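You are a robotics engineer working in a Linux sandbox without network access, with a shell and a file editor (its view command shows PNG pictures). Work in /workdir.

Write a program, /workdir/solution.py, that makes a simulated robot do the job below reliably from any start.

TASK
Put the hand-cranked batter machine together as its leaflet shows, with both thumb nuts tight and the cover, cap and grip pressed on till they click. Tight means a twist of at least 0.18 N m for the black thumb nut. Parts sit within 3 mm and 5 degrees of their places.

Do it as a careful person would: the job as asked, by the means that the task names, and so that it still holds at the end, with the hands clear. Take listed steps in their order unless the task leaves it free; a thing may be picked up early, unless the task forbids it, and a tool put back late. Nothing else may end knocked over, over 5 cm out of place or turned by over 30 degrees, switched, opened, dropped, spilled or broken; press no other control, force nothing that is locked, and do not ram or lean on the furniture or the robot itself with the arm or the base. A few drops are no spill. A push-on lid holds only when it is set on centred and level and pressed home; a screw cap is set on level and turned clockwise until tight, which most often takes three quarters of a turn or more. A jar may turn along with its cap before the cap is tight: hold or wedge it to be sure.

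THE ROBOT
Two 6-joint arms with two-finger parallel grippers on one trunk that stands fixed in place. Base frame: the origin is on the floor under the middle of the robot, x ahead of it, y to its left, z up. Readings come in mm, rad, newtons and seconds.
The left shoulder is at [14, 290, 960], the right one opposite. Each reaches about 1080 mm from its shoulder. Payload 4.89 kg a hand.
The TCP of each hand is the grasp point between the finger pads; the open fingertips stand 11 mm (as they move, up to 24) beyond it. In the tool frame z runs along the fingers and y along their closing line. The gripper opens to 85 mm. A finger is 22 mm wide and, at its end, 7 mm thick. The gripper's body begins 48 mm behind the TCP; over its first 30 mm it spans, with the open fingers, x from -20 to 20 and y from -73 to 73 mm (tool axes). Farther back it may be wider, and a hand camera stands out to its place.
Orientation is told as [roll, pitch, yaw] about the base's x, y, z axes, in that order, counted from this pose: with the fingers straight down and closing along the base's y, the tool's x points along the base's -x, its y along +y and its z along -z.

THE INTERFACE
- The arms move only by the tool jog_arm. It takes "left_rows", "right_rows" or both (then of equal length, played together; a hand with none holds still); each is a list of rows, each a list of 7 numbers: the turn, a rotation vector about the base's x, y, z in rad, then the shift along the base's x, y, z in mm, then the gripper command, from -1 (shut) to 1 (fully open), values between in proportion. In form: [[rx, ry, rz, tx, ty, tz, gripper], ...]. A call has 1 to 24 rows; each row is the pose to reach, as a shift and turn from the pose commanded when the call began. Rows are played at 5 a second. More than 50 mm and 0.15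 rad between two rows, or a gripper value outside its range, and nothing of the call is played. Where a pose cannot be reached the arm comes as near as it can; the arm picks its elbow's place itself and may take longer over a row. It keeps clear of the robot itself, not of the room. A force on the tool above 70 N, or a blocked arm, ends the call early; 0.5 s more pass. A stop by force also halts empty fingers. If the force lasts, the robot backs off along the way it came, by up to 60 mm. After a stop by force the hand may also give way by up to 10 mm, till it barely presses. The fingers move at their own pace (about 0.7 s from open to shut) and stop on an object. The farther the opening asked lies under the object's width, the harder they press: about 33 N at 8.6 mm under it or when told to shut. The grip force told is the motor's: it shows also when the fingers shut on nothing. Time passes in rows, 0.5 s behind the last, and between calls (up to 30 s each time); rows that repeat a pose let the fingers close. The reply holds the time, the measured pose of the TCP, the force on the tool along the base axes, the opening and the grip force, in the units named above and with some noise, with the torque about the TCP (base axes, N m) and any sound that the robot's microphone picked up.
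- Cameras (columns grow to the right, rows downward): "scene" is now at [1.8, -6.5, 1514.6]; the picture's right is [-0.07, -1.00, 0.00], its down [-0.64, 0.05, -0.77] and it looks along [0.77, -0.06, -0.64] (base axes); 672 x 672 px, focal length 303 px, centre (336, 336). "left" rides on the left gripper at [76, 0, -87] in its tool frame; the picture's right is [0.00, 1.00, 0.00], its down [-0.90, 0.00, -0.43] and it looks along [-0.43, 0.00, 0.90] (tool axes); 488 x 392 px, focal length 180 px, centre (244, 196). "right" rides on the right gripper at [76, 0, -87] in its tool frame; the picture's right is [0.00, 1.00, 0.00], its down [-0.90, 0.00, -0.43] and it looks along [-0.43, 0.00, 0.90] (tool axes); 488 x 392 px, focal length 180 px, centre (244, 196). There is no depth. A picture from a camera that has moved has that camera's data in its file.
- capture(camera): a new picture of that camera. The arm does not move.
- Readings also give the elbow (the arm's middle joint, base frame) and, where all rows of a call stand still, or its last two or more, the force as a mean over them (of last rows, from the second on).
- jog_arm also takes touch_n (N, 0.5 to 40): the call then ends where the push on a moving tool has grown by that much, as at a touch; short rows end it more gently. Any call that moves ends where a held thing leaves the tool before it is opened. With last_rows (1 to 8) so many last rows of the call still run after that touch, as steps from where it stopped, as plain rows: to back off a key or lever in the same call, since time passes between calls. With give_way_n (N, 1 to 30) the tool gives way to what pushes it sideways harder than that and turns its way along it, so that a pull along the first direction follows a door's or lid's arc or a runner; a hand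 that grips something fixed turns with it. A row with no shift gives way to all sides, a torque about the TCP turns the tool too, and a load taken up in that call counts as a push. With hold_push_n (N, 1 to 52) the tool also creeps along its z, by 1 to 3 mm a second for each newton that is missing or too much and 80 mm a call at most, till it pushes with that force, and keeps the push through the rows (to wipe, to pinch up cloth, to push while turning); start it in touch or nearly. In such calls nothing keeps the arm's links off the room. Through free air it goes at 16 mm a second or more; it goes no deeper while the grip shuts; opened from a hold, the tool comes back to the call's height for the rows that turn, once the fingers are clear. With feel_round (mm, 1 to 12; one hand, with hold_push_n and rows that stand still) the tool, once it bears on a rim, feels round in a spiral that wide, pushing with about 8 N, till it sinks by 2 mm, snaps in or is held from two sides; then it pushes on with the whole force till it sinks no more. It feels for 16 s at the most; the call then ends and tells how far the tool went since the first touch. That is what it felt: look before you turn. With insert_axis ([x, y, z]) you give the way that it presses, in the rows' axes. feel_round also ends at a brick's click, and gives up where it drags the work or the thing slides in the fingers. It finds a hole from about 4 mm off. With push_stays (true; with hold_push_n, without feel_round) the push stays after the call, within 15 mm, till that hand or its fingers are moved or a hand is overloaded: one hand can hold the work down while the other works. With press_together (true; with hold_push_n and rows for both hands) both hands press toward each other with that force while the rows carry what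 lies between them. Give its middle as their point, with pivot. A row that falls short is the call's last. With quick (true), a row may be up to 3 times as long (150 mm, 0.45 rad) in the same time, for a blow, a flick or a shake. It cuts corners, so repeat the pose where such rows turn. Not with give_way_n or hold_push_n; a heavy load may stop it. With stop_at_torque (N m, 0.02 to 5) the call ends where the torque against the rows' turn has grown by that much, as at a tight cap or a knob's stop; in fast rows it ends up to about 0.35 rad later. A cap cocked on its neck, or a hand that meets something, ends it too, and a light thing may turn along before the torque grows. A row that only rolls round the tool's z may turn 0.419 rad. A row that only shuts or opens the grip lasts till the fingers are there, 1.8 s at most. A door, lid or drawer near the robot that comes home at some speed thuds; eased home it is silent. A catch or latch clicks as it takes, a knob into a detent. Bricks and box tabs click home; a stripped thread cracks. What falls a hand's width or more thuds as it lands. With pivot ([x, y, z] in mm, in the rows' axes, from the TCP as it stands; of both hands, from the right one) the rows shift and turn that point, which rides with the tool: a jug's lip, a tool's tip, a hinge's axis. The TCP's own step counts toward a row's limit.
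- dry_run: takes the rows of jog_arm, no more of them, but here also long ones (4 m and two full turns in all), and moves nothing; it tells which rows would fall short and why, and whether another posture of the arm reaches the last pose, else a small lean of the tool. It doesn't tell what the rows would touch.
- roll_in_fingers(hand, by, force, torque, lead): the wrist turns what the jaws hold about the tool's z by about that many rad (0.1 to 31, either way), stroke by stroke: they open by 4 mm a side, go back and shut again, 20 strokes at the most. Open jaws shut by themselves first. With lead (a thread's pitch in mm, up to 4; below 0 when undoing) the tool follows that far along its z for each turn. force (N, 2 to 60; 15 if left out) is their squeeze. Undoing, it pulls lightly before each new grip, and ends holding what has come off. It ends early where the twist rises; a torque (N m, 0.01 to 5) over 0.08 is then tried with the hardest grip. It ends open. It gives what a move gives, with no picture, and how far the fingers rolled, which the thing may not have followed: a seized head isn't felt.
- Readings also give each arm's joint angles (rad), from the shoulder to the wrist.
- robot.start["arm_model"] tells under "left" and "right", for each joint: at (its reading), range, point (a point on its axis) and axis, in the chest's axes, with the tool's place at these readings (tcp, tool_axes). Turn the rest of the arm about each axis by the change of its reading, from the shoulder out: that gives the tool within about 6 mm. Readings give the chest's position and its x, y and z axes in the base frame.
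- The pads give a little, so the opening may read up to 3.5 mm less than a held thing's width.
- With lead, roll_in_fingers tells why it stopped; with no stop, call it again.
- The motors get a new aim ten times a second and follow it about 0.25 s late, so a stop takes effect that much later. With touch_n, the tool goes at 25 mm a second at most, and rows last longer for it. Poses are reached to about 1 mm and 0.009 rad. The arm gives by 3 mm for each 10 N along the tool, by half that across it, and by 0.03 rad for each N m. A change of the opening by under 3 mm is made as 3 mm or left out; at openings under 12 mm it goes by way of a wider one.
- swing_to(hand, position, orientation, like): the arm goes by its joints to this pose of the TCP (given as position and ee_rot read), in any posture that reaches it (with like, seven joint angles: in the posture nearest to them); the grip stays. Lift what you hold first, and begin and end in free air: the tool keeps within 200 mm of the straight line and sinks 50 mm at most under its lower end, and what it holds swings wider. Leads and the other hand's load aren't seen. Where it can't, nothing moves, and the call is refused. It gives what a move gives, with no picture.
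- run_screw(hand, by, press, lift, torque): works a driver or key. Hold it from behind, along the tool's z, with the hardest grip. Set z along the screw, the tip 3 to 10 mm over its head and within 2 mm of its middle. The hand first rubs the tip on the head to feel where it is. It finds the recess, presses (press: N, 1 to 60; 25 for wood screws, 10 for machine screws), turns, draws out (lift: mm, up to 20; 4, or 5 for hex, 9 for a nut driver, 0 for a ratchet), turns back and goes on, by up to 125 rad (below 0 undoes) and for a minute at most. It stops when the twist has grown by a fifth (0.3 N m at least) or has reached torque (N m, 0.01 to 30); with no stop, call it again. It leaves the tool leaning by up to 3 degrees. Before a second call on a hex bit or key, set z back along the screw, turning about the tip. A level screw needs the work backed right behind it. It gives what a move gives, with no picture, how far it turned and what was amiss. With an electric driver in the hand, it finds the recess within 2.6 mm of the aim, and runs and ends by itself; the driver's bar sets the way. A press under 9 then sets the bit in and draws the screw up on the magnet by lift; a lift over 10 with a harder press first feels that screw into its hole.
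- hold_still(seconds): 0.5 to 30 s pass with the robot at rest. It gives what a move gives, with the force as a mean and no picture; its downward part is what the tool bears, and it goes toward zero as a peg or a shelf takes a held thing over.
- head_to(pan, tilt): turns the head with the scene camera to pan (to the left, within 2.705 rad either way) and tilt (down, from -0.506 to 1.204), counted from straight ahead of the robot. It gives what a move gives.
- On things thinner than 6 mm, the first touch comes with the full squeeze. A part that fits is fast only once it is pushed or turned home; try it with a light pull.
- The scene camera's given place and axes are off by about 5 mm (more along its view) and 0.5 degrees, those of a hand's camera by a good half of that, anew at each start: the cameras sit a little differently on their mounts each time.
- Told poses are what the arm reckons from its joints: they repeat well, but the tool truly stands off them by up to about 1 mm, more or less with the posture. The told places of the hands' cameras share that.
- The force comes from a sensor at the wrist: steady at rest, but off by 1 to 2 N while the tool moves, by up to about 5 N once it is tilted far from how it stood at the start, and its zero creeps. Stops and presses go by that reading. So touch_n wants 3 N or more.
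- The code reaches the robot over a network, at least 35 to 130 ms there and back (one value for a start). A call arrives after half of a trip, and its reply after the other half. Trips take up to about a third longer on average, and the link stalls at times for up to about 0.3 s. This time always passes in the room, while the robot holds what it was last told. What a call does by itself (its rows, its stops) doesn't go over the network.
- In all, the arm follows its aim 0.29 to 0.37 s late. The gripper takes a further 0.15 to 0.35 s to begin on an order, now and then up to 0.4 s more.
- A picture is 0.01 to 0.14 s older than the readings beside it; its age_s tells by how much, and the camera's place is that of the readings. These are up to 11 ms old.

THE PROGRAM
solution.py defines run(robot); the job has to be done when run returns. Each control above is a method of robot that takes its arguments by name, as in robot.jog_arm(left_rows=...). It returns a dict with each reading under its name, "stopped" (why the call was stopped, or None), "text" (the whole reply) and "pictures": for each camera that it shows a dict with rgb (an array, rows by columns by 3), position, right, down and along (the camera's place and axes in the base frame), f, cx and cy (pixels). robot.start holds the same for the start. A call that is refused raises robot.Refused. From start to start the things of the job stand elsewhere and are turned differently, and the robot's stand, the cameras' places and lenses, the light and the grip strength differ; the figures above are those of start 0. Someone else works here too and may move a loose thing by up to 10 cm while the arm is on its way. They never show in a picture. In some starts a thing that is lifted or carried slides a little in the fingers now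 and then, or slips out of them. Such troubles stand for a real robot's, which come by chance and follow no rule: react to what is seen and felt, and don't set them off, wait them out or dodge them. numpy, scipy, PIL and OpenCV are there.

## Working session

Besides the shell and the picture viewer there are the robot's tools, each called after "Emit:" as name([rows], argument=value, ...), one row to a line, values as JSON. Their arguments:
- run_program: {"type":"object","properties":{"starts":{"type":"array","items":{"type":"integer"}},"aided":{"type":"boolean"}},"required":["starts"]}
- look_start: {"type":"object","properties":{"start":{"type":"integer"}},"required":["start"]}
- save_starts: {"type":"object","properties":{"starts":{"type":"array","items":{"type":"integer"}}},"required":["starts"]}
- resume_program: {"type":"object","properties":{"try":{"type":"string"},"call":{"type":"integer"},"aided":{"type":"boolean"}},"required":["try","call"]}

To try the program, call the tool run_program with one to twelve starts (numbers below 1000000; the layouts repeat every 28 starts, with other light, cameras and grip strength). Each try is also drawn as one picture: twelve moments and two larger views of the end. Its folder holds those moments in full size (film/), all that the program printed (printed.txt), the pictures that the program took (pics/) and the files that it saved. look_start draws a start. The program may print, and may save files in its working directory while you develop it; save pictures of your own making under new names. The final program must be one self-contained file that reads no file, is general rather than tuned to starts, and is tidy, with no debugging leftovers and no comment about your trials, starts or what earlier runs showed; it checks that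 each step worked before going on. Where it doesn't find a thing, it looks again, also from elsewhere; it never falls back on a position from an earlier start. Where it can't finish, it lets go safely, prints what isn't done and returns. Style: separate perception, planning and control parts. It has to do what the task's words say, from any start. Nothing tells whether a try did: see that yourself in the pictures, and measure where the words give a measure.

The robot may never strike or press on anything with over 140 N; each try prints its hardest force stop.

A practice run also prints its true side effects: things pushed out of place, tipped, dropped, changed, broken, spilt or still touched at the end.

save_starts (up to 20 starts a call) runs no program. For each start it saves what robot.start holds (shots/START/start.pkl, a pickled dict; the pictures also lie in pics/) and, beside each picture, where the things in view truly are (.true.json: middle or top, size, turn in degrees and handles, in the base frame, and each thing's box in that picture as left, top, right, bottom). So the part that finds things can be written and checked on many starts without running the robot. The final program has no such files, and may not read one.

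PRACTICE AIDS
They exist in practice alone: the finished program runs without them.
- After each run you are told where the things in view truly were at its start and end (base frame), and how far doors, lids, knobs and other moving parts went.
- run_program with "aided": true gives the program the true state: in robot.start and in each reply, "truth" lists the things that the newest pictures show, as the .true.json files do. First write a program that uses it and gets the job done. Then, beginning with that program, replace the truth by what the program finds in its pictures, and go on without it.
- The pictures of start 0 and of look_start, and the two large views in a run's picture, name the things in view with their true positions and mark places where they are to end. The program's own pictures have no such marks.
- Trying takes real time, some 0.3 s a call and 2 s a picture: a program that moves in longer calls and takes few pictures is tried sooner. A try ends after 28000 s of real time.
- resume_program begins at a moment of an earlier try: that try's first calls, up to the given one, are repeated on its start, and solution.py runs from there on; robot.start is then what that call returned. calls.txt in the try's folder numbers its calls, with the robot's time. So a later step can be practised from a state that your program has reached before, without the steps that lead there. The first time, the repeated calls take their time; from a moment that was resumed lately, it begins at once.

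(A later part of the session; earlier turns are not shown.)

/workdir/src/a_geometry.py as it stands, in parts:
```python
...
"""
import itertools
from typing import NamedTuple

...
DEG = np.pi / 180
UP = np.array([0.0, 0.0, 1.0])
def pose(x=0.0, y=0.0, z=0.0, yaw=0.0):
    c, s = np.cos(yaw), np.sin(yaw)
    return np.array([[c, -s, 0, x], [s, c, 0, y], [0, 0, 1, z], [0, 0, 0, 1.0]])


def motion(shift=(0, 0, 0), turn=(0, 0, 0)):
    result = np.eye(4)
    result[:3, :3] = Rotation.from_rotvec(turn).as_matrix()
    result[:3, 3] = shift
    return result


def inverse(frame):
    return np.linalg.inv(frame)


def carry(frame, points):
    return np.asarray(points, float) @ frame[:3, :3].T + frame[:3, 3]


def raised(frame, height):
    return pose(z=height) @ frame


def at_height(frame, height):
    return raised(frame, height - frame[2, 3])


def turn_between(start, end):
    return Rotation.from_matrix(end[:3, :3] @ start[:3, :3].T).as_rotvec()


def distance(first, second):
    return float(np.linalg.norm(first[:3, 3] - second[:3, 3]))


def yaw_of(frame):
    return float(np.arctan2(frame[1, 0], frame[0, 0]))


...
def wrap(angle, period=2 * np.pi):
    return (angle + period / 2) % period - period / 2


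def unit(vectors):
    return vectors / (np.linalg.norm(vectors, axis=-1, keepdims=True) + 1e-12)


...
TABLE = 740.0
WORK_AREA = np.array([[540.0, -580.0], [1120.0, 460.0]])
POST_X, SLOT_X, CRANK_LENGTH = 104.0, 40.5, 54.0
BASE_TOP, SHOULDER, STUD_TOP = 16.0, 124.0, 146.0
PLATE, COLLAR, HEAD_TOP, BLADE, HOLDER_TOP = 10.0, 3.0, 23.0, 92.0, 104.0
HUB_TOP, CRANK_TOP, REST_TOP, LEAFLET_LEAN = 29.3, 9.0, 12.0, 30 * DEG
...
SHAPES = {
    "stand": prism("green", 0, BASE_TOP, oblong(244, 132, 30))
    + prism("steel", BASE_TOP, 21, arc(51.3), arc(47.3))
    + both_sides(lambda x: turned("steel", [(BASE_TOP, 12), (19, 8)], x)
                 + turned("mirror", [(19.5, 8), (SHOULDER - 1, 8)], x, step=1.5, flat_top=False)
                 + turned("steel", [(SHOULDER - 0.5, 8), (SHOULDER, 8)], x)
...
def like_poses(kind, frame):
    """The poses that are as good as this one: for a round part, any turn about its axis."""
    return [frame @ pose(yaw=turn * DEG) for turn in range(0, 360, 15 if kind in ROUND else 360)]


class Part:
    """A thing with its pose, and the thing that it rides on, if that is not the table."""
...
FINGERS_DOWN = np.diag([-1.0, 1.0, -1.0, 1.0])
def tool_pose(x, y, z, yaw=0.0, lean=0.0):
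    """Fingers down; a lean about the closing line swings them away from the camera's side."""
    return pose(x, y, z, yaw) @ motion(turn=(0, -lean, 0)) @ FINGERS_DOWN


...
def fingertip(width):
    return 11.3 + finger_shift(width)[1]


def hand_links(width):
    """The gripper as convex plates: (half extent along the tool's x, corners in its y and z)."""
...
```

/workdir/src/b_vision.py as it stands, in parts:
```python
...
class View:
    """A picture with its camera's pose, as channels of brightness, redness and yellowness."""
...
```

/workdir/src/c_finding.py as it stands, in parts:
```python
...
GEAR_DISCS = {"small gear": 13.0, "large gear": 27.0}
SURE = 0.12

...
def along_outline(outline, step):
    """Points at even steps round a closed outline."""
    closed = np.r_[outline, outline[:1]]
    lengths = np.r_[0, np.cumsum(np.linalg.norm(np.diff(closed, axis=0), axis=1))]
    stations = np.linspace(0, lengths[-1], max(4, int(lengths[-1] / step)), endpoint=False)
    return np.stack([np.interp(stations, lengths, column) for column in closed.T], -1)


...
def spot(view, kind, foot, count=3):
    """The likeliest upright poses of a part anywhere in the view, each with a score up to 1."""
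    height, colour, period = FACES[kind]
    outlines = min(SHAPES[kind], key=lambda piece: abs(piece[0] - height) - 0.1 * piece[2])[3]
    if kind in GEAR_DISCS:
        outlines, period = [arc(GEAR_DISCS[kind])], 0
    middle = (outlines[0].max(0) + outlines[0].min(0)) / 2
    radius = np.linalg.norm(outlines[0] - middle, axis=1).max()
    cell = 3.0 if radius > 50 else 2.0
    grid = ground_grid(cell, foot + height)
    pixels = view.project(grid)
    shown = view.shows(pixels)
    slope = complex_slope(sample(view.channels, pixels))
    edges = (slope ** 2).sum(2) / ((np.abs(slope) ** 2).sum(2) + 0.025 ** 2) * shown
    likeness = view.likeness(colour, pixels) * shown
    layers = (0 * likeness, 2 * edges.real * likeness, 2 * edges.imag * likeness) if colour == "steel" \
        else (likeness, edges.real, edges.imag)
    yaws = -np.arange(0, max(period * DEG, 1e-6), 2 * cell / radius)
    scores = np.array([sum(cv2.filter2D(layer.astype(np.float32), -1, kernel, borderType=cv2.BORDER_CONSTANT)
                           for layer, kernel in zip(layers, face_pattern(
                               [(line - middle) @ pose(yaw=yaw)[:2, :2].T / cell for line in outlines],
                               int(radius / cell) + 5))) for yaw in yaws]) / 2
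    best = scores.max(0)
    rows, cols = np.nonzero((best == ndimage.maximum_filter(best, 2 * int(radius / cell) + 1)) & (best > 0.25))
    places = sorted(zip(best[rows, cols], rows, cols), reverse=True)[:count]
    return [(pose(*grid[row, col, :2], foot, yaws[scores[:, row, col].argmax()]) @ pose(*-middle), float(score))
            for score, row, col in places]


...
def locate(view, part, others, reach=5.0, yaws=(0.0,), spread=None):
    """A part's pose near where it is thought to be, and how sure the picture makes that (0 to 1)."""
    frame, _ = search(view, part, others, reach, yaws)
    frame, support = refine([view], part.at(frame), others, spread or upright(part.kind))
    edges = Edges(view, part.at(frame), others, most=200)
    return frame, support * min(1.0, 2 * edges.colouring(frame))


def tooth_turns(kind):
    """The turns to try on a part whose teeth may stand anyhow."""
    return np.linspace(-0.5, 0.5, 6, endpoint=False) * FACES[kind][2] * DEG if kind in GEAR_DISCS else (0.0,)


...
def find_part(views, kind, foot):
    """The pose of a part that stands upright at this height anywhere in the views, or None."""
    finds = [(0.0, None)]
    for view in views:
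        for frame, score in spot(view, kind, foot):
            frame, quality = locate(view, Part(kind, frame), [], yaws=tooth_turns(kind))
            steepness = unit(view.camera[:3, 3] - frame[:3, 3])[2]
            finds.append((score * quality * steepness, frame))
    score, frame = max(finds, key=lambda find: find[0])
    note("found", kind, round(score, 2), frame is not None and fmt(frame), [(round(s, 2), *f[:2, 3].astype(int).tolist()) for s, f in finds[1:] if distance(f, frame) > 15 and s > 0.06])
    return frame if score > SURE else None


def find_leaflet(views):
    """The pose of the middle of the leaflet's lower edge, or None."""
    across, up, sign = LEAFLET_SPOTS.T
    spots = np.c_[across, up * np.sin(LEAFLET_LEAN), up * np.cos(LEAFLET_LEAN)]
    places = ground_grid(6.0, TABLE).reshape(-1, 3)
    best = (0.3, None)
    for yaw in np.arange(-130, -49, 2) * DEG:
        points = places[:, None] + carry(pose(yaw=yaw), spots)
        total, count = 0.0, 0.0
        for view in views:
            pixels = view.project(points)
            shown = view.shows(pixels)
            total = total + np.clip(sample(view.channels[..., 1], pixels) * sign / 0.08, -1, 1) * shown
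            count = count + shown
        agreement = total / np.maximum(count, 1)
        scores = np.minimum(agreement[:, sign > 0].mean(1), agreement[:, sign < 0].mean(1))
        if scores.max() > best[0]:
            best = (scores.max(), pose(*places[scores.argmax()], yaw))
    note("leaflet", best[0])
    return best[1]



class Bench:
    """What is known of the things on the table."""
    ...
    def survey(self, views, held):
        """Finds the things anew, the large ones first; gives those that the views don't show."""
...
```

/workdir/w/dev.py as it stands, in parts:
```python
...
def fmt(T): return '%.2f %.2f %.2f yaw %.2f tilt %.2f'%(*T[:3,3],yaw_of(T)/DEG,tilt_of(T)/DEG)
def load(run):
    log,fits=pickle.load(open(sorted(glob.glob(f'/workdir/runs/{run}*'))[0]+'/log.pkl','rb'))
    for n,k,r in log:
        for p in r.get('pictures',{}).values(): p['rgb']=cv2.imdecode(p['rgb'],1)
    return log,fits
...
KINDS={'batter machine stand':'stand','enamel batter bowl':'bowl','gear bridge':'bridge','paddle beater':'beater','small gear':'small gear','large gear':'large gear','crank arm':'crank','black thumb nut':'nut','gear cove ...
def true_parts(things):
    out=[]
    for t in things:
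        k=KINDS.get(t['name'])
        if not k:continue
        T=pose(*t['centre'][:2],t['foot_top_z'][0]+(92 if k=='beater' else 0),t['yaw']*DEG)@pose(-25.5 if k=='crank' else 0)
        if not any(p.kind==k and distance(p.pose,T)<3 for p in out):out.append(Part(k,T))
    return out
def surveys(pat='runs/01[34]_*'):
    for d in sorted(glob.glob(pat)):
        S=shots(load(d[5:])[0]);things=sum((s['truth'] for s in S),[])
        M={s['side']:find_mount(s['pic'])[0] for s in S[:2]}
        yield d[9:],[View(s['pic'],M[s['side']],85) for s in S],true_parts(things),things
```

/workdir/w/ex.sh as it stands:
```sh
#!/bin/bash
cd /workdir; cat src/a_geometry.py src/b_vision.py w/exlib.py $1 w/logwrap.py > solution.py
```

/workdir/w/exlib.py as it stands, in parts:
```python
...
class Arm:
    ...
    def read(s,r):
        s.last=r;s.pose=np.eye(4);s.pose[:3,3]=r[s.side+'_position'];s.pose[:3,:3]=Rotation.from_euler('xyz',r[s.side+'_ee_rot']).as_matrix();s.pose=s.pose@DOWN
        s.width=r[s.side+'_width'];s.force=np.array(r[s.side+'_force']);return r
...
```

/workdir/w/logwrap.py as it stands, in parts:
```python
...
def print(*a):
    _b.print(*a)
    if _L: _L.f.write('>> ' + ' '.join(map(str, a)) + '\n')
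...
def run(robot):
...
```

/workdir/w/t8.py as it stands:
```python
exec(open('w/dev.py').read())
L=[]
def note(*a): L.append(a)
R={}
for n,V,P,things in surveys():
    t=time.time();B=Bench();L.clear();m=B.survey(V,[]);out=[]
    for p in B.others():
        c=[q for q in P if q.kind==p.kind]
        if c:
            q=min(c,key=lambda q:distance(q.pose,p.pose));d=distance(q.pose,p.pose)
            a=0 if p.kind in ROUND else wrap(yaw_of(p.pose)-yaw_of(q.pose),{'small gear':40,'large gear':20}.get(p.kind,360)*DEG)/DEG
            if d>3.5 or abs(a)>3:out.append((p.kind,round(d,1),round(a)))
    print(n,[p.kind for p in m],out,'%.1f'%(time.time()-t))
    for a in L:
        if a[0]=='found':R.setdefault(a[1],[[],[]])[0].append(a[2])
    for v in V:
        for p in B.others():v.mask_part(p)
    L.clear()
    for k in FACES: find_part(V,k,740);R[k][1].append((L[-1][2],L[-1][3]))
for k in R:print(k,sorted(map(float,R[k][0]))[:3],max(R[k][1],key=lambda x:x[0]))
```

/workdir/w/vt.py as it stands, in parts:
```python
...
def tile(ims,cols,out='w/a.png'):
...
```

```bash
cd /workdir && python - <<'E'
c=open('src/c_finding.py').read()
i=c.index('    finds = [(0.0, None)]');j=c.index('def find_leaflet')
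c=c[:i]+'''    finds = [(score * unit(view.camera[:3, 3] - frame[:3, 3])[2], view, frame)
             for view in views for frame, score in spot(view, kind, foot)]
    best = (SURE, None)
    for score, view, frame in sorted(finds, key=lambda find: -find[0]):
        if score > best[0]:
            frame, quality = locate(view, Part(kind, frame), [], yaws=tooth_turns(kind))
            if score * quality > best[0]:
                best = (score * quality, frame)
    note("found", kind, round(best[0], 2), best[1] is not None and fmt(best[1]))
    return best[1]


'''+c[j:]
open('src/c_finding.py','w').write(c)
E
sed -i 's/^R={}/R={};SURE=.02/' w/t8.py; python w/t8.py
```

```text
start10 [] [] 20.9
start12 [] [] 21.7
start13 [] [] 21.9
start16 [] [] 21.5
start17 [] [] 22.4
start2 [] [] 19.2
start21 [] [] 19.5
start22 [] [] 19.6
stand [0.5, 0.53, 0.57] (0.02, False)
bowl [0.44, 0.51, 0.52] (0.02, False)
bridge [0.58, 0.6, 0.61] (0.02, False)
holder [0.34, 0.37, 0.39] (np.float64(0.07), '873.96 381.03 740.00 yaw -114.20 tilt 0.00')
large gear [0.31, 0.32, 0.34] (0.02, False)
small gear [0.36, 0.38, 0.4] (np.float64(0.04), '929.13 460.75 740.00 yaw 0.06 tilt 0.00')
nut [0.78, 0.79, 0.8] (np.float64(0.2), '889.20 186.60 740.00 yaw 0.00 tilt 0.00')
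grip [0.71, 0.74, 0.76] (np.float64(0.11), '858.88 -200.37 740.00 yaw 0.00 tilt 0.00')
cap [0.45, 0.54, 0.73] (0.02, False)
cover [0.71, 0.73, 0.74] (0.02, False)
crank [0.32, 0.35, 0.38] (np.float64(0.22), '886.59 -347.53 740.00 yaw -84.89 tilt 0.00')
```

```bash
cd /workdir && cat > w/t9.py <<'E'
exec(open('w/dev.py').read())
import cProfile,pstats
note=lambda *a:0
for n,V,P,things in surveys('runs/014_start13'):
    cProfile.run('Bench().survey(V,[])','/tmp/p')
pstats.Stats('/tmp/p').sort_stats('tottime').print_stats(10)
E
python w/t9.py | tail -16 | cut -c1-150; python - <<'E'
import json,glob
f=sorted(glob.glob('/workdir/shots/0/**/*.true.json',recursive=True));print(f)
d=json.load(open(f[-1]));print(type(d), d.keys() if isinstance(d,dict) else '')
for t in (d['things'] if isinstance(d,dict) else d):
    if t['centre'][1]<-450: print(t['name'],t['centre'],t['size'])
E
head -c 600 w/all.txt
```

```text
   Ordered by: internal time
   List reduced from 231 to 10 due to restriction <10>

   ncalls  tottime  percall  cumtime  percall filename:lineno(function)
     3216   13.913    0.004   13.913    0.004 {filter2D}
    37568    2.157    0.000    2.157    0.000 /workdir/src/b_vision.py:83(project)
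    17970    0.580    0.000    0.580    0.000 {method 'reduce' of 'numpy.ufunc' objects}
        1    0.370    0.370    3.006    3.006 /workdir/src/c_finding.py:126(find_leaflet)
      766    0.342    0.000    0.342    0.000 {remap}
      717    0.279    0.000    0.826    0.001 /workdir/src/b_vision.py:97(shows)
    45046    0.271    0.000    0.271    0.000 {method 'astype' of 'numpy.ndarray' objects}
      208    0.240    0.001    0.240    0.001 {built-in method scipy.ndimage._nd_image.correlate1d}
       52    0.210    0.004   16.546    0.318 /workdir/src/c_finding.py:53(spot)


['/workdir/shots/0/pics/000_left.true.json', '/workdir/shots/0/pics/000_right.true.json', '/workdir/shots/0/pics/000_scene.true.json']
<class 'dict'> dict_keys(['time_s', 'things'])
2.3.5 1.16.1 4.12.0
0 13
    batter machine stand [790.0, -27.0, 813.0] [244.0, 132.0, 146.0] -84.0 0 [740.0, 886.0] 
    enamel batter bowl [708.0, 271.0, 786.0] [162.0, 162.0, 92.0] -113.0 0 [740.0, 832.0] 
    gear bridge [933.0, 213.0, 762.0] [240.0, 74.0, 21.0] -92.0 0 [752.0, 773.0] 
    paddle beater [917.0, -322.0, 809.0] [22.0, 40.0, 115.0] -112.0 0 [752.0, 867.0] 
    small gear [679.0, -235.0, 746.0] [31.0, 32.0, 12.0] -64.0 0 [740.0, 752.0] 
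    paddle beater [887.0, -397.0, 809.0] [22.0, 40.0, 115.0] -112.0 0 [752.0, 867.0] 
    small gear [853.0, -212.0, 746.0] [31.0, 32.0, 12.0]
```

```bash
cd /workdir && sed -i 's|2 \* cell / radius)$|3 * cell / radius)|; s/^SURE = 0.12/SURE = 0.15/' src/c_finding.py && grep -n "cell / radius" src/c_finding.py && cat > w/t9.py <<'E'
exec(open('w/dev.py').read())
seen={}
for n,V,P,things in surveys():
    for t in things:
        if t['name'] not in KINDS: seen.setdefault(t['name'],{})[n]=(t['centre'],t['size'],t['yaw'])
for k,v in seen.items(): print(k,len(v),max(v.values(),key=lambda x:x[0][1]))
import collections
cnt={}
for d in glob.glob('shots/*'):
    s=int(d[6:]);th=sum((json.load(open(f))['things'] for f in glob.glob(d+'/pics/*.true.json')),[])
    cnt.setdefault(s%28,[]).append((s,len(true_parts(th)),any('leaflet' in t['name'] for t in th),[t['centre'][:2] for t in th if 'stand' in t['name']][:1]))
for k in (0,1,2):print(k,sorted(cnt[k]))
print([max(x[1] for x in v) for k,v in sorted(cnt.items())])
E
python w/t9.py
```

```text
70:    yaws = -np.arange(0, max(period * DEG, 1e-6), 3 * cell / radius)
drying rest 8 ([854.0, 269.0, 746.0], [124.0, 84.0, 12.0], -88.0)
batter machine leaflet 5 ([1102.0, 57.0, 873.0], [420.0, 193.0, 265.0], -91.0)
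0 [(0, 13, False, [[790.0, -27.0]]), (28, 15, False, [[790.0, -27.0]])]
1 [(1, 14, False, [[790.0, -32.0]]), (29, 14, False, [[790.0, -32.0]])]
2 [(2, 15, False, [[800.0, -39.0]]), (30, 15, False, [[800.0, -39.0]])]
[15, 14, 15, 14, 14, 14, 15, 14, 14, 15, 15, 15, 15, 15, 15, 15, 14, 15, 15, 15, 15, 14, 14, 14, 15, 14, 14, 14]
```

```bash
cd /workdir && python - <<'E'
a=open('src/a_geometry.py').read()
a=a.replace('''def distance(first, second):''','''def angle_between(start, end):
    return float(np.linalg.norm(turn_between(start, end)))


def between(start, end, share):
    frame = motion(turn=share * turn_between(start, end)) @ start
    frame[:3, 3] = start[:3, 3] + share * (end - start)[:3, 3]
    return frame


def distance(first, second):''')
a=a.replace('''import itertools
from''','''import functools
import itertools
from''')
open('src/a_geometry.py','w').write(a)
E
cat > src/d_planning.py <<'E'
# ======================================================================================
# Planning: the steps, the grasps, and the ways over the things on the table
# ======================================================================================

class Step(NamedTuple):
    """A step of the leaflet: a kind of part goes to an offset from the part of an earlier step."""
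    name: str
    kind: str
    base: str
    offset: np.ndarray


STEPS = [
    Step("bowl", "bowl", "stand", pose(z=BASE_TOP)),
    Step("bridge", "bridge", "stand", pose(z=SHOULDER)),
    Step("left thumb nut", "nut", "bridge", pose(-POST_X, 0, PLATE)),
    Step("right thumb nut", "nut", "bridge", pose(POST_X, 0, PLATE)),
    Step("left beater", "beater", "bridge", pose(-SLOT_X, 0, PLATE)),
    Step("right beater", "beater", "bridge", pose(SLOT_X, 0, PLATE)),
    Step("left small gear", "small gear", "left beater", pose(z=COLLAR, yaw=np.pi)),
    Step("right small gear", "small gear", "right beater", pose(z=COLLAR)),
    Step("large gear", "large gear", "bridge", pose(z=PLATE)),
    Step("cover", "cover", "bridge", pose(z=PLATE)),
    Step("crank", "crank", "large gear", pose(z=HUB_TOP)),
    Step("cap", "cap", "large gear", pose(z=HUB_TOP + CRANK_TOP)),
    Step("grip", "grip", "crank", pose(CRANK_LENGTH, 0, CRANK_TOP)),
]


class Handling(NamedTuple):
    """How a kind of part is taken and set in."""
    width: float            # between the fingers
    tips: tuple             # where the fingers end, in the part's frame
    yaws: tuple             # of the hand on the part, in degrees
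    leans: tuple            # in degrees
    entry: float            # the height over its place at which it meets its seat
    rest: float = 0.0       # the height at which it rests until it is screwed or pressed home
    stand_off: float = 0.0  # the share of the camera's way to the seat that the hand goes for a look


HANDLING = {
    "bowl": Handling(3, (0, -79, 69), (0, 180), (0,), 8, stand_off=1.0),
    "bridge": Handling(74, (0, 0, -5), (0, 180), (0, 10), 22, stand_off=0.4),
    "nut": Handling(27.5, (0, 0, 3), (0,), (0,), 12, rest=7.5),
    "beater": Handling(10, (0, 0, 5.5), (0, 90, 180, 270), (0, 10, 20, 30, -10, -20, -30), BLADE),
    "small gear": Handling(31, (0, 0, 2), tuple(range(10, 360, 20)), (0, 10, -10), 20),
    "large gear": Handling(10, (0, 0, 30), (0, 90, 180, 270), (0,), 15, stand_off=0.3),
    "cover": Handling(68.5, (0, 0, 8), (0, 180), (0, 15, -15), 25, rest=1.3, stand_off=0.6),
    "crank": Handling(15, (27, 0, 1.5), (0, 180), (0, 10, -10), 20),
    "cap": Handling(19, (0, 0, 2.5), (0,), (0, 10, -10, 20, -20), 11, rest=1.5),
    "grip": Handling(25, (0, 0, 14), (0,), (0, 15, -15), 21, rest=1.5),
}
SIDES = {"left": 1, "right": -1}
WIDE_OPEN, LONGEST_STRETCH, WIDEST_ROLL = 85.0, 805.0, 2.9


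def rest_pose(side):
    return tool_pose(520, 400 * SIDES[side], 1030)


def survey_poses(round_number):
    """Places from which to look over the table; each round looks from somewhere else."""
    shift, sideways, yaw = [(0, 0, 0), (-60, -70, 0.5), (20, 70, -0.5)][round_number]
    return [(side, tool_pose(x + shift, y + sideways, 1030, yaw)) for side, x, y in
            (("left", 820, 20), ("left", 780, 200), ("right", 780, -150), ("right", 880, -350))]


class Posture:
    """The arm behind a tool pose: its heading, stretch and last joint's roll, and its wrist's links."""

    def __init__(self, side, tool):
        shoulder = np.array([60, 420 * SIDES[side], 960])
        wrist = carry(tool, (0, 0, -242))
        x, y, _ = wrist - shoulder
        self.heading = np.arctan2(y, x) + SIDES[side] * np.arcsin(min(1, 134 / np.hypot(x, y)))
        across = pose(yaw=self.heading)[:3, 1]
        link = unit(np.cross(tool[:3, 2], across))
        corner = wrist - 100 * link
        forearm = corner + 134 * SIDES[side] * across
        self.stretch = np.linalg.norm(forearm - shoulder)
        self.roll = abs(np.arctan2(link @ tool[:3, 1], -link @ tool[:3, 0]))
        self.reachable = 300 < self.stretch < LONGEST_STRETCH and self.roll < WIDEST_ROLL
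        self.links = np.linspace([wrist, corner, forearm], [corner, forearm, 0.7 * forearm + 0.3 * shoulder],
                                 4).reshape(-1, 3)


@functools.lru_cache
def hand_spheres(width):
    """Points on the gripper and its camera, and spheres that fill its body: rows of x, y, z and radius."""
    points = [(x, *point) for half, corners in hand_links(width) for x in (-half, 0, half)
              for point in along_outline(cv2.convexHull(np.float32(corners))[:, 0], 8)]
    for low, high in (((66, -14, -118), (101, 14, -83)), ((-55, -16, -120), (-32, 16, -82))):
        points += itertools.product(*np.linspace(low, high, 4).T)
    return np.array([(*point, 0) for point in points] + [(0, 0, z, 40) for z in range(-220, -99, 20)])


@functools.lru_cache
def surface(kind):
    points = np.array([(*point, z) for z, _, _, outlines in SHAPES[kind] for point in along_outline(outlines[0], 8)])
    return points[np.unique(points // 8, axis=0, return_index=True)[1]]


class Hand(NamedTuple):
    """A hand as the planner sees it: its opening, and the surface of its load in the tool frame."""
    side: str
    width: float
    load: np.ndarray = np.zeros((0, 3))


class Terrain:
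    """The things on the table as solid down to it, with the distance to them from all places above it."""

    CELL, HEIGHT = 4.0, 320.0
    ORIGIN = np.r_[WORK_AREA[0], TABLE]

    def __init__(self, parts):
        ground = np.full(((WORK_AREA[1] - WORK_AREA[0] + [120, 0]) / self.CELL).astype(int), -1, np.float32)
        lines = [(carry(part.pose, np.c_[line, np.full(len(line), z)]) - self.ORIGIN) / self.CELL
                 for part in parts for z, _, _, outlines in SHAPES[part.kind] for line in outlines]
        for line in sorted(lines, key=lambda line: line[:, 2].max()):
            cv2.fillPoly(ground, [np.round(line[:, 1::-1]).astype(np.int32)], float(line[:, 2].max()) + 0.5)
        self.space = self.CELL * ndimage.distance_transform_edt(np.arange(self.HEIGHT / self.CELL) > ground[..., None])

    def spheres(self, hand, tool):
        own, links = hand_spheres(round(hand.width)), Posture(hand.side, tool).links
        return (np.r_[carry(tool, np.r_[own[:, :3], hand.load]), links],
                np.r_[own[:, 3], np.zeros(len(hand.load)), np.full(len(links), 55)])

    def gaps(self, points):
        index = np.clip(np.round((points - self.ORIGIN) / self.CELL), 0, np.array(self.space.shape) - 1).astype(int)
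        return self.space[tuple(index.T)] + np.maximum(points[:, 2] - TABLE - self.HEIGHT, 0)

    def room(self, hand, tool):
        """The least distance from the hand, its wrist and its load to any thing."""
        points, radii = self.spheres(hand, tool)
        return float((self.gaps(points) - radii).min())

    def lifted(self, hand, tool, margin=25.0):
        """The pose raised until it has a margin to all things and to the table."""
        points, radii = self.spheres(hand, tool)
        lift = max(0.0, TABLE + margin - points[:, 2].min())
        while (self.gaps(points + lift * UP) - radii).min() < margin:
            lift += self.CELL
        return raised(tool, lift)

    def route(self, hand, start, end):
        """Poses that lead from above the start to above the end, bowed towards the robot if need be; or None."""
        yaws, leans = [], []
        for tool in (start, end):
            heading = Posture(hand.side, tool).heading
            yaws.append(heading + wrap(yaw_of(tool @ FINGERS_DOWN) - heading))
            leans.append(inverse(pose(*tool[:3, 3], yaws[-1])) @ tool)
        for margin, bow in itertools.product((25, 14), (0, 60, 130, 220)):
            shares = np.linspace(0, 1, 2 + int(max((distance(start, end) + 3 * bow) / 15, np.ptp(yaws) / 0.12)))
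            line = [pose(-bow * np.sin(np.pi * share)) @ motion(between(start, end, share)[:3, 3])
                    @ pose(yaw=np.interp(share, (0, 1), yaws)) @ between(*leans, share) for share in shares]
            heights = np.array([self.lifted(hand, tool, margin)[2, 3] for tool in line])
            heights = np.minimum(np.maximum.accumulate(heights), np.maximum.accumulate(heights[::-1])[::-1])
            route = [at_height(tool, height) for tool, height in zip(line, ndimage.maximum_filter1d(heights, 3))]
            if all(Posture(hand.side, tool).reachable for tool in route[1:]):
                return route
        return None


class Grasp(NamedTuple):
    hand: Hand
    tool: np.ndarray


def awkwardness(terrain, hand, tool, lift):
    """The cost of a pose from which the hand must be able to rise; infinite where it can't be there."""
    low, high = Posture(hand.side, tool), Posture(hand.side, raised(tool, lift))
    if not (low.reachable and high.reachable) or low.roll > WIDEST_ROLL - 0.1:
        return np.inf
    room = terrain.room(hand, tool)
    if room < 4:
        return np.inf
    return 0.02 * max(0, 25 - room) ** 2 + 0.5 * low.roll + max(0, high.stretch - 740) / 25


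def plan_setting(terrain, side, kind, hold, goal):
    """The cost and the pose of the best way to set in a part; hold is the tool's pose on the part."""
    handling = HANDLING[kind]
    hand = Hand(side, min(WIDE_OPEN, handling.width + 14))
    return min(((awkwardness(terrain, hand, raised(frame @ hold, 20), handling.entry + 30), frame)
                for frame in like_poses(kind, goal)), key=lambda way: way[0])


def plan_grasp(surroundings, terrain, tools, part, goal):
    """The best grasp that takes a part to its goal, or None; tools tells where each hand is now."""
    handling = HANDLING[part.kind]
    x, y, z = handling.tips
    lift = BLADE + 30 if part.kind == "beater" else 60
    ways = []
    for side, yaw, lean in itertools.product(tools, np.radians(handling.yaws), np.radians(handling.leans)):
        hold = tool_pose(x, y, z + 11 * abs(np.sin(lean)), yaw, lean) @ pose(z=-fingertip(handling.width))
        setting_cost, setting = plan_setting(terrain, side, part.kind, hold, goal)
        for frame, slack in itertools.product(like_poses(part.kind, part.pose), (24, 14)):
            grasp = Grasp(Hand(side, min(WIDE_OPEN, handling.width + slack)), frame @ hold)
            cost = (setting_cost + awkwardness(surroundings, *grasp, lift) + 8 * abs(lean) - slack / 10
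                    + distance(tools[side], grasp.tool) / 400 + 0.6 * angle_between(tools[side], grasp.tool))
            if cost < np.inf:
                ways.append((cost, grasp, hold, setting))
    for cost, grasp, hold, setting in sorted(ways, key=lambda way: way[0])[:30]:
        loaded = Hand(grasp.hand.side, handling.width, carry(inverse(hold), surface(part.kind)))
        if terrain.route(loaded, grasp.tool, setting @ hold):
            note("plan", part.kind, grasp.hand[:2], fmt(grasp.tool @ FINGERS_DOWN), "room %.0f cost %.1f set yaw %.0f" % (surroundings.room(*grasp), cost, yaw_of(setting @ hold @ FINGERS_DOWN) / DEG))
            return grasp
    return None


E
cat > w/t11.py <<'E'
exec(open('w/dev.py').read())
if not os.path.exists('w/layouts.pkl'):
    LY={}
    note=lambda *a:0
    for k in range(28):
        th=[]
        for s in (k,k+28): th+=sum((json.load(open(f))['things'] for f in glob.glob(f'shots/{s}/pics/*.true.json')),[])
        for n,V,P,t in surveys(f'runs/01[34]_start{k}'): th+=t
        st=pickle.load(open(f'shots/{k}/start.pkl','rb'));L=find_leaflet([View(st['pictures']['scene'])])
        LY[k]=(th,L);print(k,L is not None and fmt(L))
    pickle.dump(LY,open('w/layouts.pkl','wb'))
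LY=pickle.load(open('w/layouts.pkl','rb'));N=[]
def note(*a):N.append(a)
for k in map(int,sys.argv[1:]):
    th,L=LY[k];P=true_parts(th)+[Part('leaflet',L if L is not None and 940<L[0,3] else pose(970,0,740,-np.pi/2))]
    done={'stand':[p for p in P if p.kind=='stand'][0]};out=[];t=time.time()
    for st in STEPS:
        c=[p for p in P if p.kind==st.kind and p not in done.values()];goal=done[st.base].pose@st.offset
        if not c: done[st.name]=Part(st.kind,goal);P.append(done[st.name]);out.append('?');continue
        p=min(c,key=lambda p:distance(p.pose,goal));O=[q for q in P if q is not p];T=Terrain(O)
        g=plan_grasp(Terrain([q for q in O if q.kind!='holder']) if p.kind=='beater' else T,T,{s:rest_pose(s) for s in SIDES},p,goal)
        if g is None: out.append('NONE '+st.name)
        else:
            cost=float(N[-1][-1].split()[3])
            out.append(g.hand.side[0] if cost<3 else '\n   '+' '.join(map(str,N[-1][1:])))
        p.pose=goal;done[st.name]=p
    print(k,'%.0fs'%(time.time()-t),*out,flush=True)
E
python w/t11.py 0 | tail -32
```

```text
3 1032.00 -40.00 740.00 yaw -88.00 tilt 0.00
4 1014.00 50.00 740.00 yaw -96.00 tilt 0.00
5 1008.00 2.00 740.00 yaw -90.00 tilt 0.00
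6 996.00 -100.00 740.00 yaw -86.00 tilt 0.00
7 966.00 38.00 740.00 yaw -84.00 tilt 0.00
8 1002.00 -28.00 740.00 yaw -90.00 tilt 0.00
9 1032.00 92.00 740.00 yaw -88.00 tilt 0.00
10 1056.00 -22.00 740.00 yaw -84.00 tilt 0.00
11 1026.00 2.00 740.00 yaw -100.00 tilt 0.00
12 1026.00 -70.00 740.00 yaw -96.00 tilt 0.00
13 1044.00 -100.00 740.00 yaw -86.00 tilt 0.00
14 1020.00 -40.00 740.00 yaw -80.00 tilt 0.00
15 996.00 -112.00 740.00 yaw -88.00 tilt 0.00
16 1020.00 -64.00 740.00 yaw -92.00 tilt 0.00
17 1020.00 56.00 740.00 yaw -88.00 tilt 0.00
18 1020.00 26.00 740.00 yaw -84.00 tilt 0.00
19 1050.00 32.00 740.00 yaw -82.00 tilt 0.00
20 984.00 26.00 740.00 yaw -94.00 tilt 0.00
21 1038.00 44.00 740.00 yaw -96.00 tilt 0.00
22 954.00 -88.00 740.00 yaw -80.00 tilt 0.00
23 1020.00 26.00 740.00 yaw -92.00 tilt 0.00
24 1014.00 -64.00 740.00 yaw -92.00 tilt 0.00
25 984.00 32.00 740.00 yaw -92.00 tilt 0.00
26 1014.00 -64.00 740.00 yaw -80.00 tilt 0.00
27 1014.00 26.00 740.00 yaw -86.00 tilt 0.00
0 5s l 
   bridge ('left', 85.0) 933.09 215.69 764.20 yaw -92.00 tilt 10.00 room 39 cost 4.9 set yaw -84 
   nut ('left', 51.5) 649.00 5.00 767.71 yaw 28.00 tilt 0.00 room 13 cost 3.1 set yaw -24 
   nut ('right', 51.5) 670.00 -82.00 767.71 yaw -121.00 tilt 0.00 room 4 cost 10.2 set yaw 6 r r 
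   small gear ('right', 55) 853.00 -212.00 766.41 yaw -13.00 tilt 0.00 room 30 cost 3.8 set yaw 166 r r r 
   crank ('right', 39) 658.34 105.54 766.84 yaw -77.00 tilt 0.00 room 40 cost 3.9 set yaw -84 
   cap ('right', 33) 903.70 -106.62 769.96 yaw 88.00 tilt 20.00 room 11 cost 9.7 set yaw 21 r
```

```bash
cd /workdir && sed -i 's/if cost<3 else/if cost<6 else/' w/t11.py && (python w/t11.py $(seq 1 14) > /tmp/a.txt & python w/t11.py $(seq 15 27) > /tmp/b.txt; wait; cat /tmp/a.txt /tmp/b.txt | sed 's/\.00//g')
```

```text
1 5s l l l r r r r r r NONE cover r r r
2 5s l l 
   nut ('left', 51.5) 676 -71 767.71 yaw -126 tilt 0 room 4 cost 10.6 set yaw -25 r r r r r r r r r r
3 5s l l NONE left thumb nut 
   nut ('right', 51.5) 626 -71 767.71 yaw 64 tilt 0 room 6 cost 7.6 set yaw 30 r r r r r r r r r
4 6s l l 
   nut ('left', 51.5) 651 -6 767.71 yaw 133 tilt 0 room 4 cost 10.8 set yaw -32 r r r r r r r r r r
5 6s l l 
   nut ('left', 51.5) 638 9 767.71 yaw 26 tilt 0 room 4 cost 8.6 set yaw -21 r r r r r r r r r r
6 6s l l NONE left thumb nut NONE right thumb nut r r 
   small gear ('right', 45) 791.01 -165.38 767.95 yaw -19 tilt 10 room 8 cost 9.5 set yaw 160 r r r r r r
7 5s l l l 
   nut ('right', 51.5) 690 -117 767.71 yaw -108 tilt 0 room 4 cost 10.1 set yaw 28 r r r r r r NONE crank r r
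8 6s l l 
   nut ('left', 51.5) 672 -4 767.71 yaw 31 tilt 0 room 4 cost 10.2 set yaw -25 r r r r r r r r r r
9 6s l l l 
   nut ('right', 51.5) 660 -65 767.71 yaw -27 tilt 0 room 4 cost 8.6 set yaw 24 r r r r r r r r r
10 5s l l NONE left thumb nut r r r 
   small gear ('left', 45) 703.78 -104.23 767.95 yaw -93 tilt 10 room 9 cost 12.0 set yaw 95 r r r 
   crank ('right', 39) 703.54 66.60 766.84 yaw -69 tilt 0 room 11 cost 8.5 set yaw -95 r r
11 5s l l 
   nut ('left', 51.5) 652 -9 767.71 yaw 134 tilt 0 room 4 cost 10.6 set yaw -14 
   nut ('right', 51.5) 667 -69 767.71 yaw -127 tilt 0 room 4 cost 10.2 set yaw 16 r r 
   small gear ('right', 45) 742 -185 766.41 yaw 106 tilt 0 room 13 cost 8.4 set yaw -79 r r r 
   crank ('left', 29) 660.04 70.71 768.37 yaw -111 tilt 10 room 9 cost 11.0 set yaw -89 r r
12 5s l l NONE left thumb nut r r r r r r r l r r
13 5s l l l r r r 
   small gear ('right', 45) 774.63 -166.18 767.95 yaw -31 tilt 10 room 8 cost 9.8 set yaw 159 r r r 
   crank ('right', 29) 603.03 9.50 766.84 yaw 91 tilt 0 room 8 cost 9.3 set yaw 89 r r
14 5s l l 
   nut ('left', 51.5) 639 2 767.71 yaw 126 tilt 0 room 4 cost 10.4 set yaw -5 r r r r r r r r r r
15 5s l l NONE left thumb nut r r r r r r r r r r
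16 5s l l NONE left thumb nut r r r r r r NONE cover r r r
17 5s l l NONE left thumb nut NONE right thumb nut r r r r r r r r r
18 6s l l 
   nut ('left', 51.5) 639 3 767.71 yaw 128 tilt 0 room 4 cost 10.8 set yaw -18 
   nut ('right', 51.5) 625 -64 767.71 yaw -22 tilt 0 room 6 cost 6.9 set yaw 12 r r 
   small gear ('right', 55) 704 -189 766.41 yaw 83 tilt 0 room 12 cost 7.2 set yaw -103 r r r r r r
19 6s l l l r r r r r r r r r r
20 6s l l l r r r r r r r r 
   cap ('right', 43) 918.85 -88.62 769.96 yaw 89 tilt 20 room 14 cost 8.1 set yaw 19 r
21 6s l l 
   nut ('left', 51.5) 625 -8 767.71 yaw -147 tilt 0 room 4 cost 10.4 set yaw -11 
   nut ('right', 41.5) 624 -64 767.71 yaw 61 tilt 0 room 8 cost 6.7 set yaw -11 r r r r r r r r r
22 6s l l 
   nut ('left', 51.5) 653 -3 767.71 yaw 26 tilt 0 room 4 cost 9.5 set yaw -46 r r r r r r r r r r
23 6s l l l r r r 
   small gear ('right', 45) 761 -214 766.41 yaw 4 tilt 0 room 11 cost 7.9 set yaw 173 r r r r r r
24 5s l l l 
   nut ('right', 51.5) 638 -48 767.71 yaw 41 tilt 0 room 4 cost 8.4 set yaw 15 r r r r r r r r r
25 5s l l NONE left thumb nut NONE right thumb nut r r r r r r r r r
26 5s l l NONE left thumb nut r r r r r r r r r r
27 6s l l l r r r r r r r 
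   crank ('right', 29) 689.90 64.50 766.84 yaw 86 tilt 0 room 18 cost 6.1 set yaw 106 r r
```

```bash
cd /workdir && cat > w/t12.py <<'E'
exec(open('w/dev.py').read())
LY=pickle.load(open('w/layouts.pkl','rb'));ims=[]
for k in map(int,sys.argv[1:]):
    th,L=LY[k];P=true_parts(th);st=[p for p in P if p.kind=='stand'][0]
    for p in P:
        if p.kind=='bowl':p.pose=raised(st.pose,16)
        if p.kind=='bridge':p.pose=raised(st.pose,124)
    im=Image.new('RGB',(720,480),'white');d=ImageDraw.Draw(im)
    for p in P+[Part('leaflet',L)]:
        for z,c,t,ls in SHAPES[p.kind][::4]:
            for l in ls:
                q=carry(p.pose,np.c_[l,0*l[:,0]]);d.polygon([(240-y,1060-x) for x,y,_ in q],outline=(0,0,0) if p.kind!='leaflet' else (200,200,200))
    d.text((5,5),str(k),fill='red');d.rectangle([0,0,719,479],outline='blue');ims.append(im)
tile(ims,2)
E
python w/t12.py 1 16 7 10 17 6
```

```text
(no output)
```

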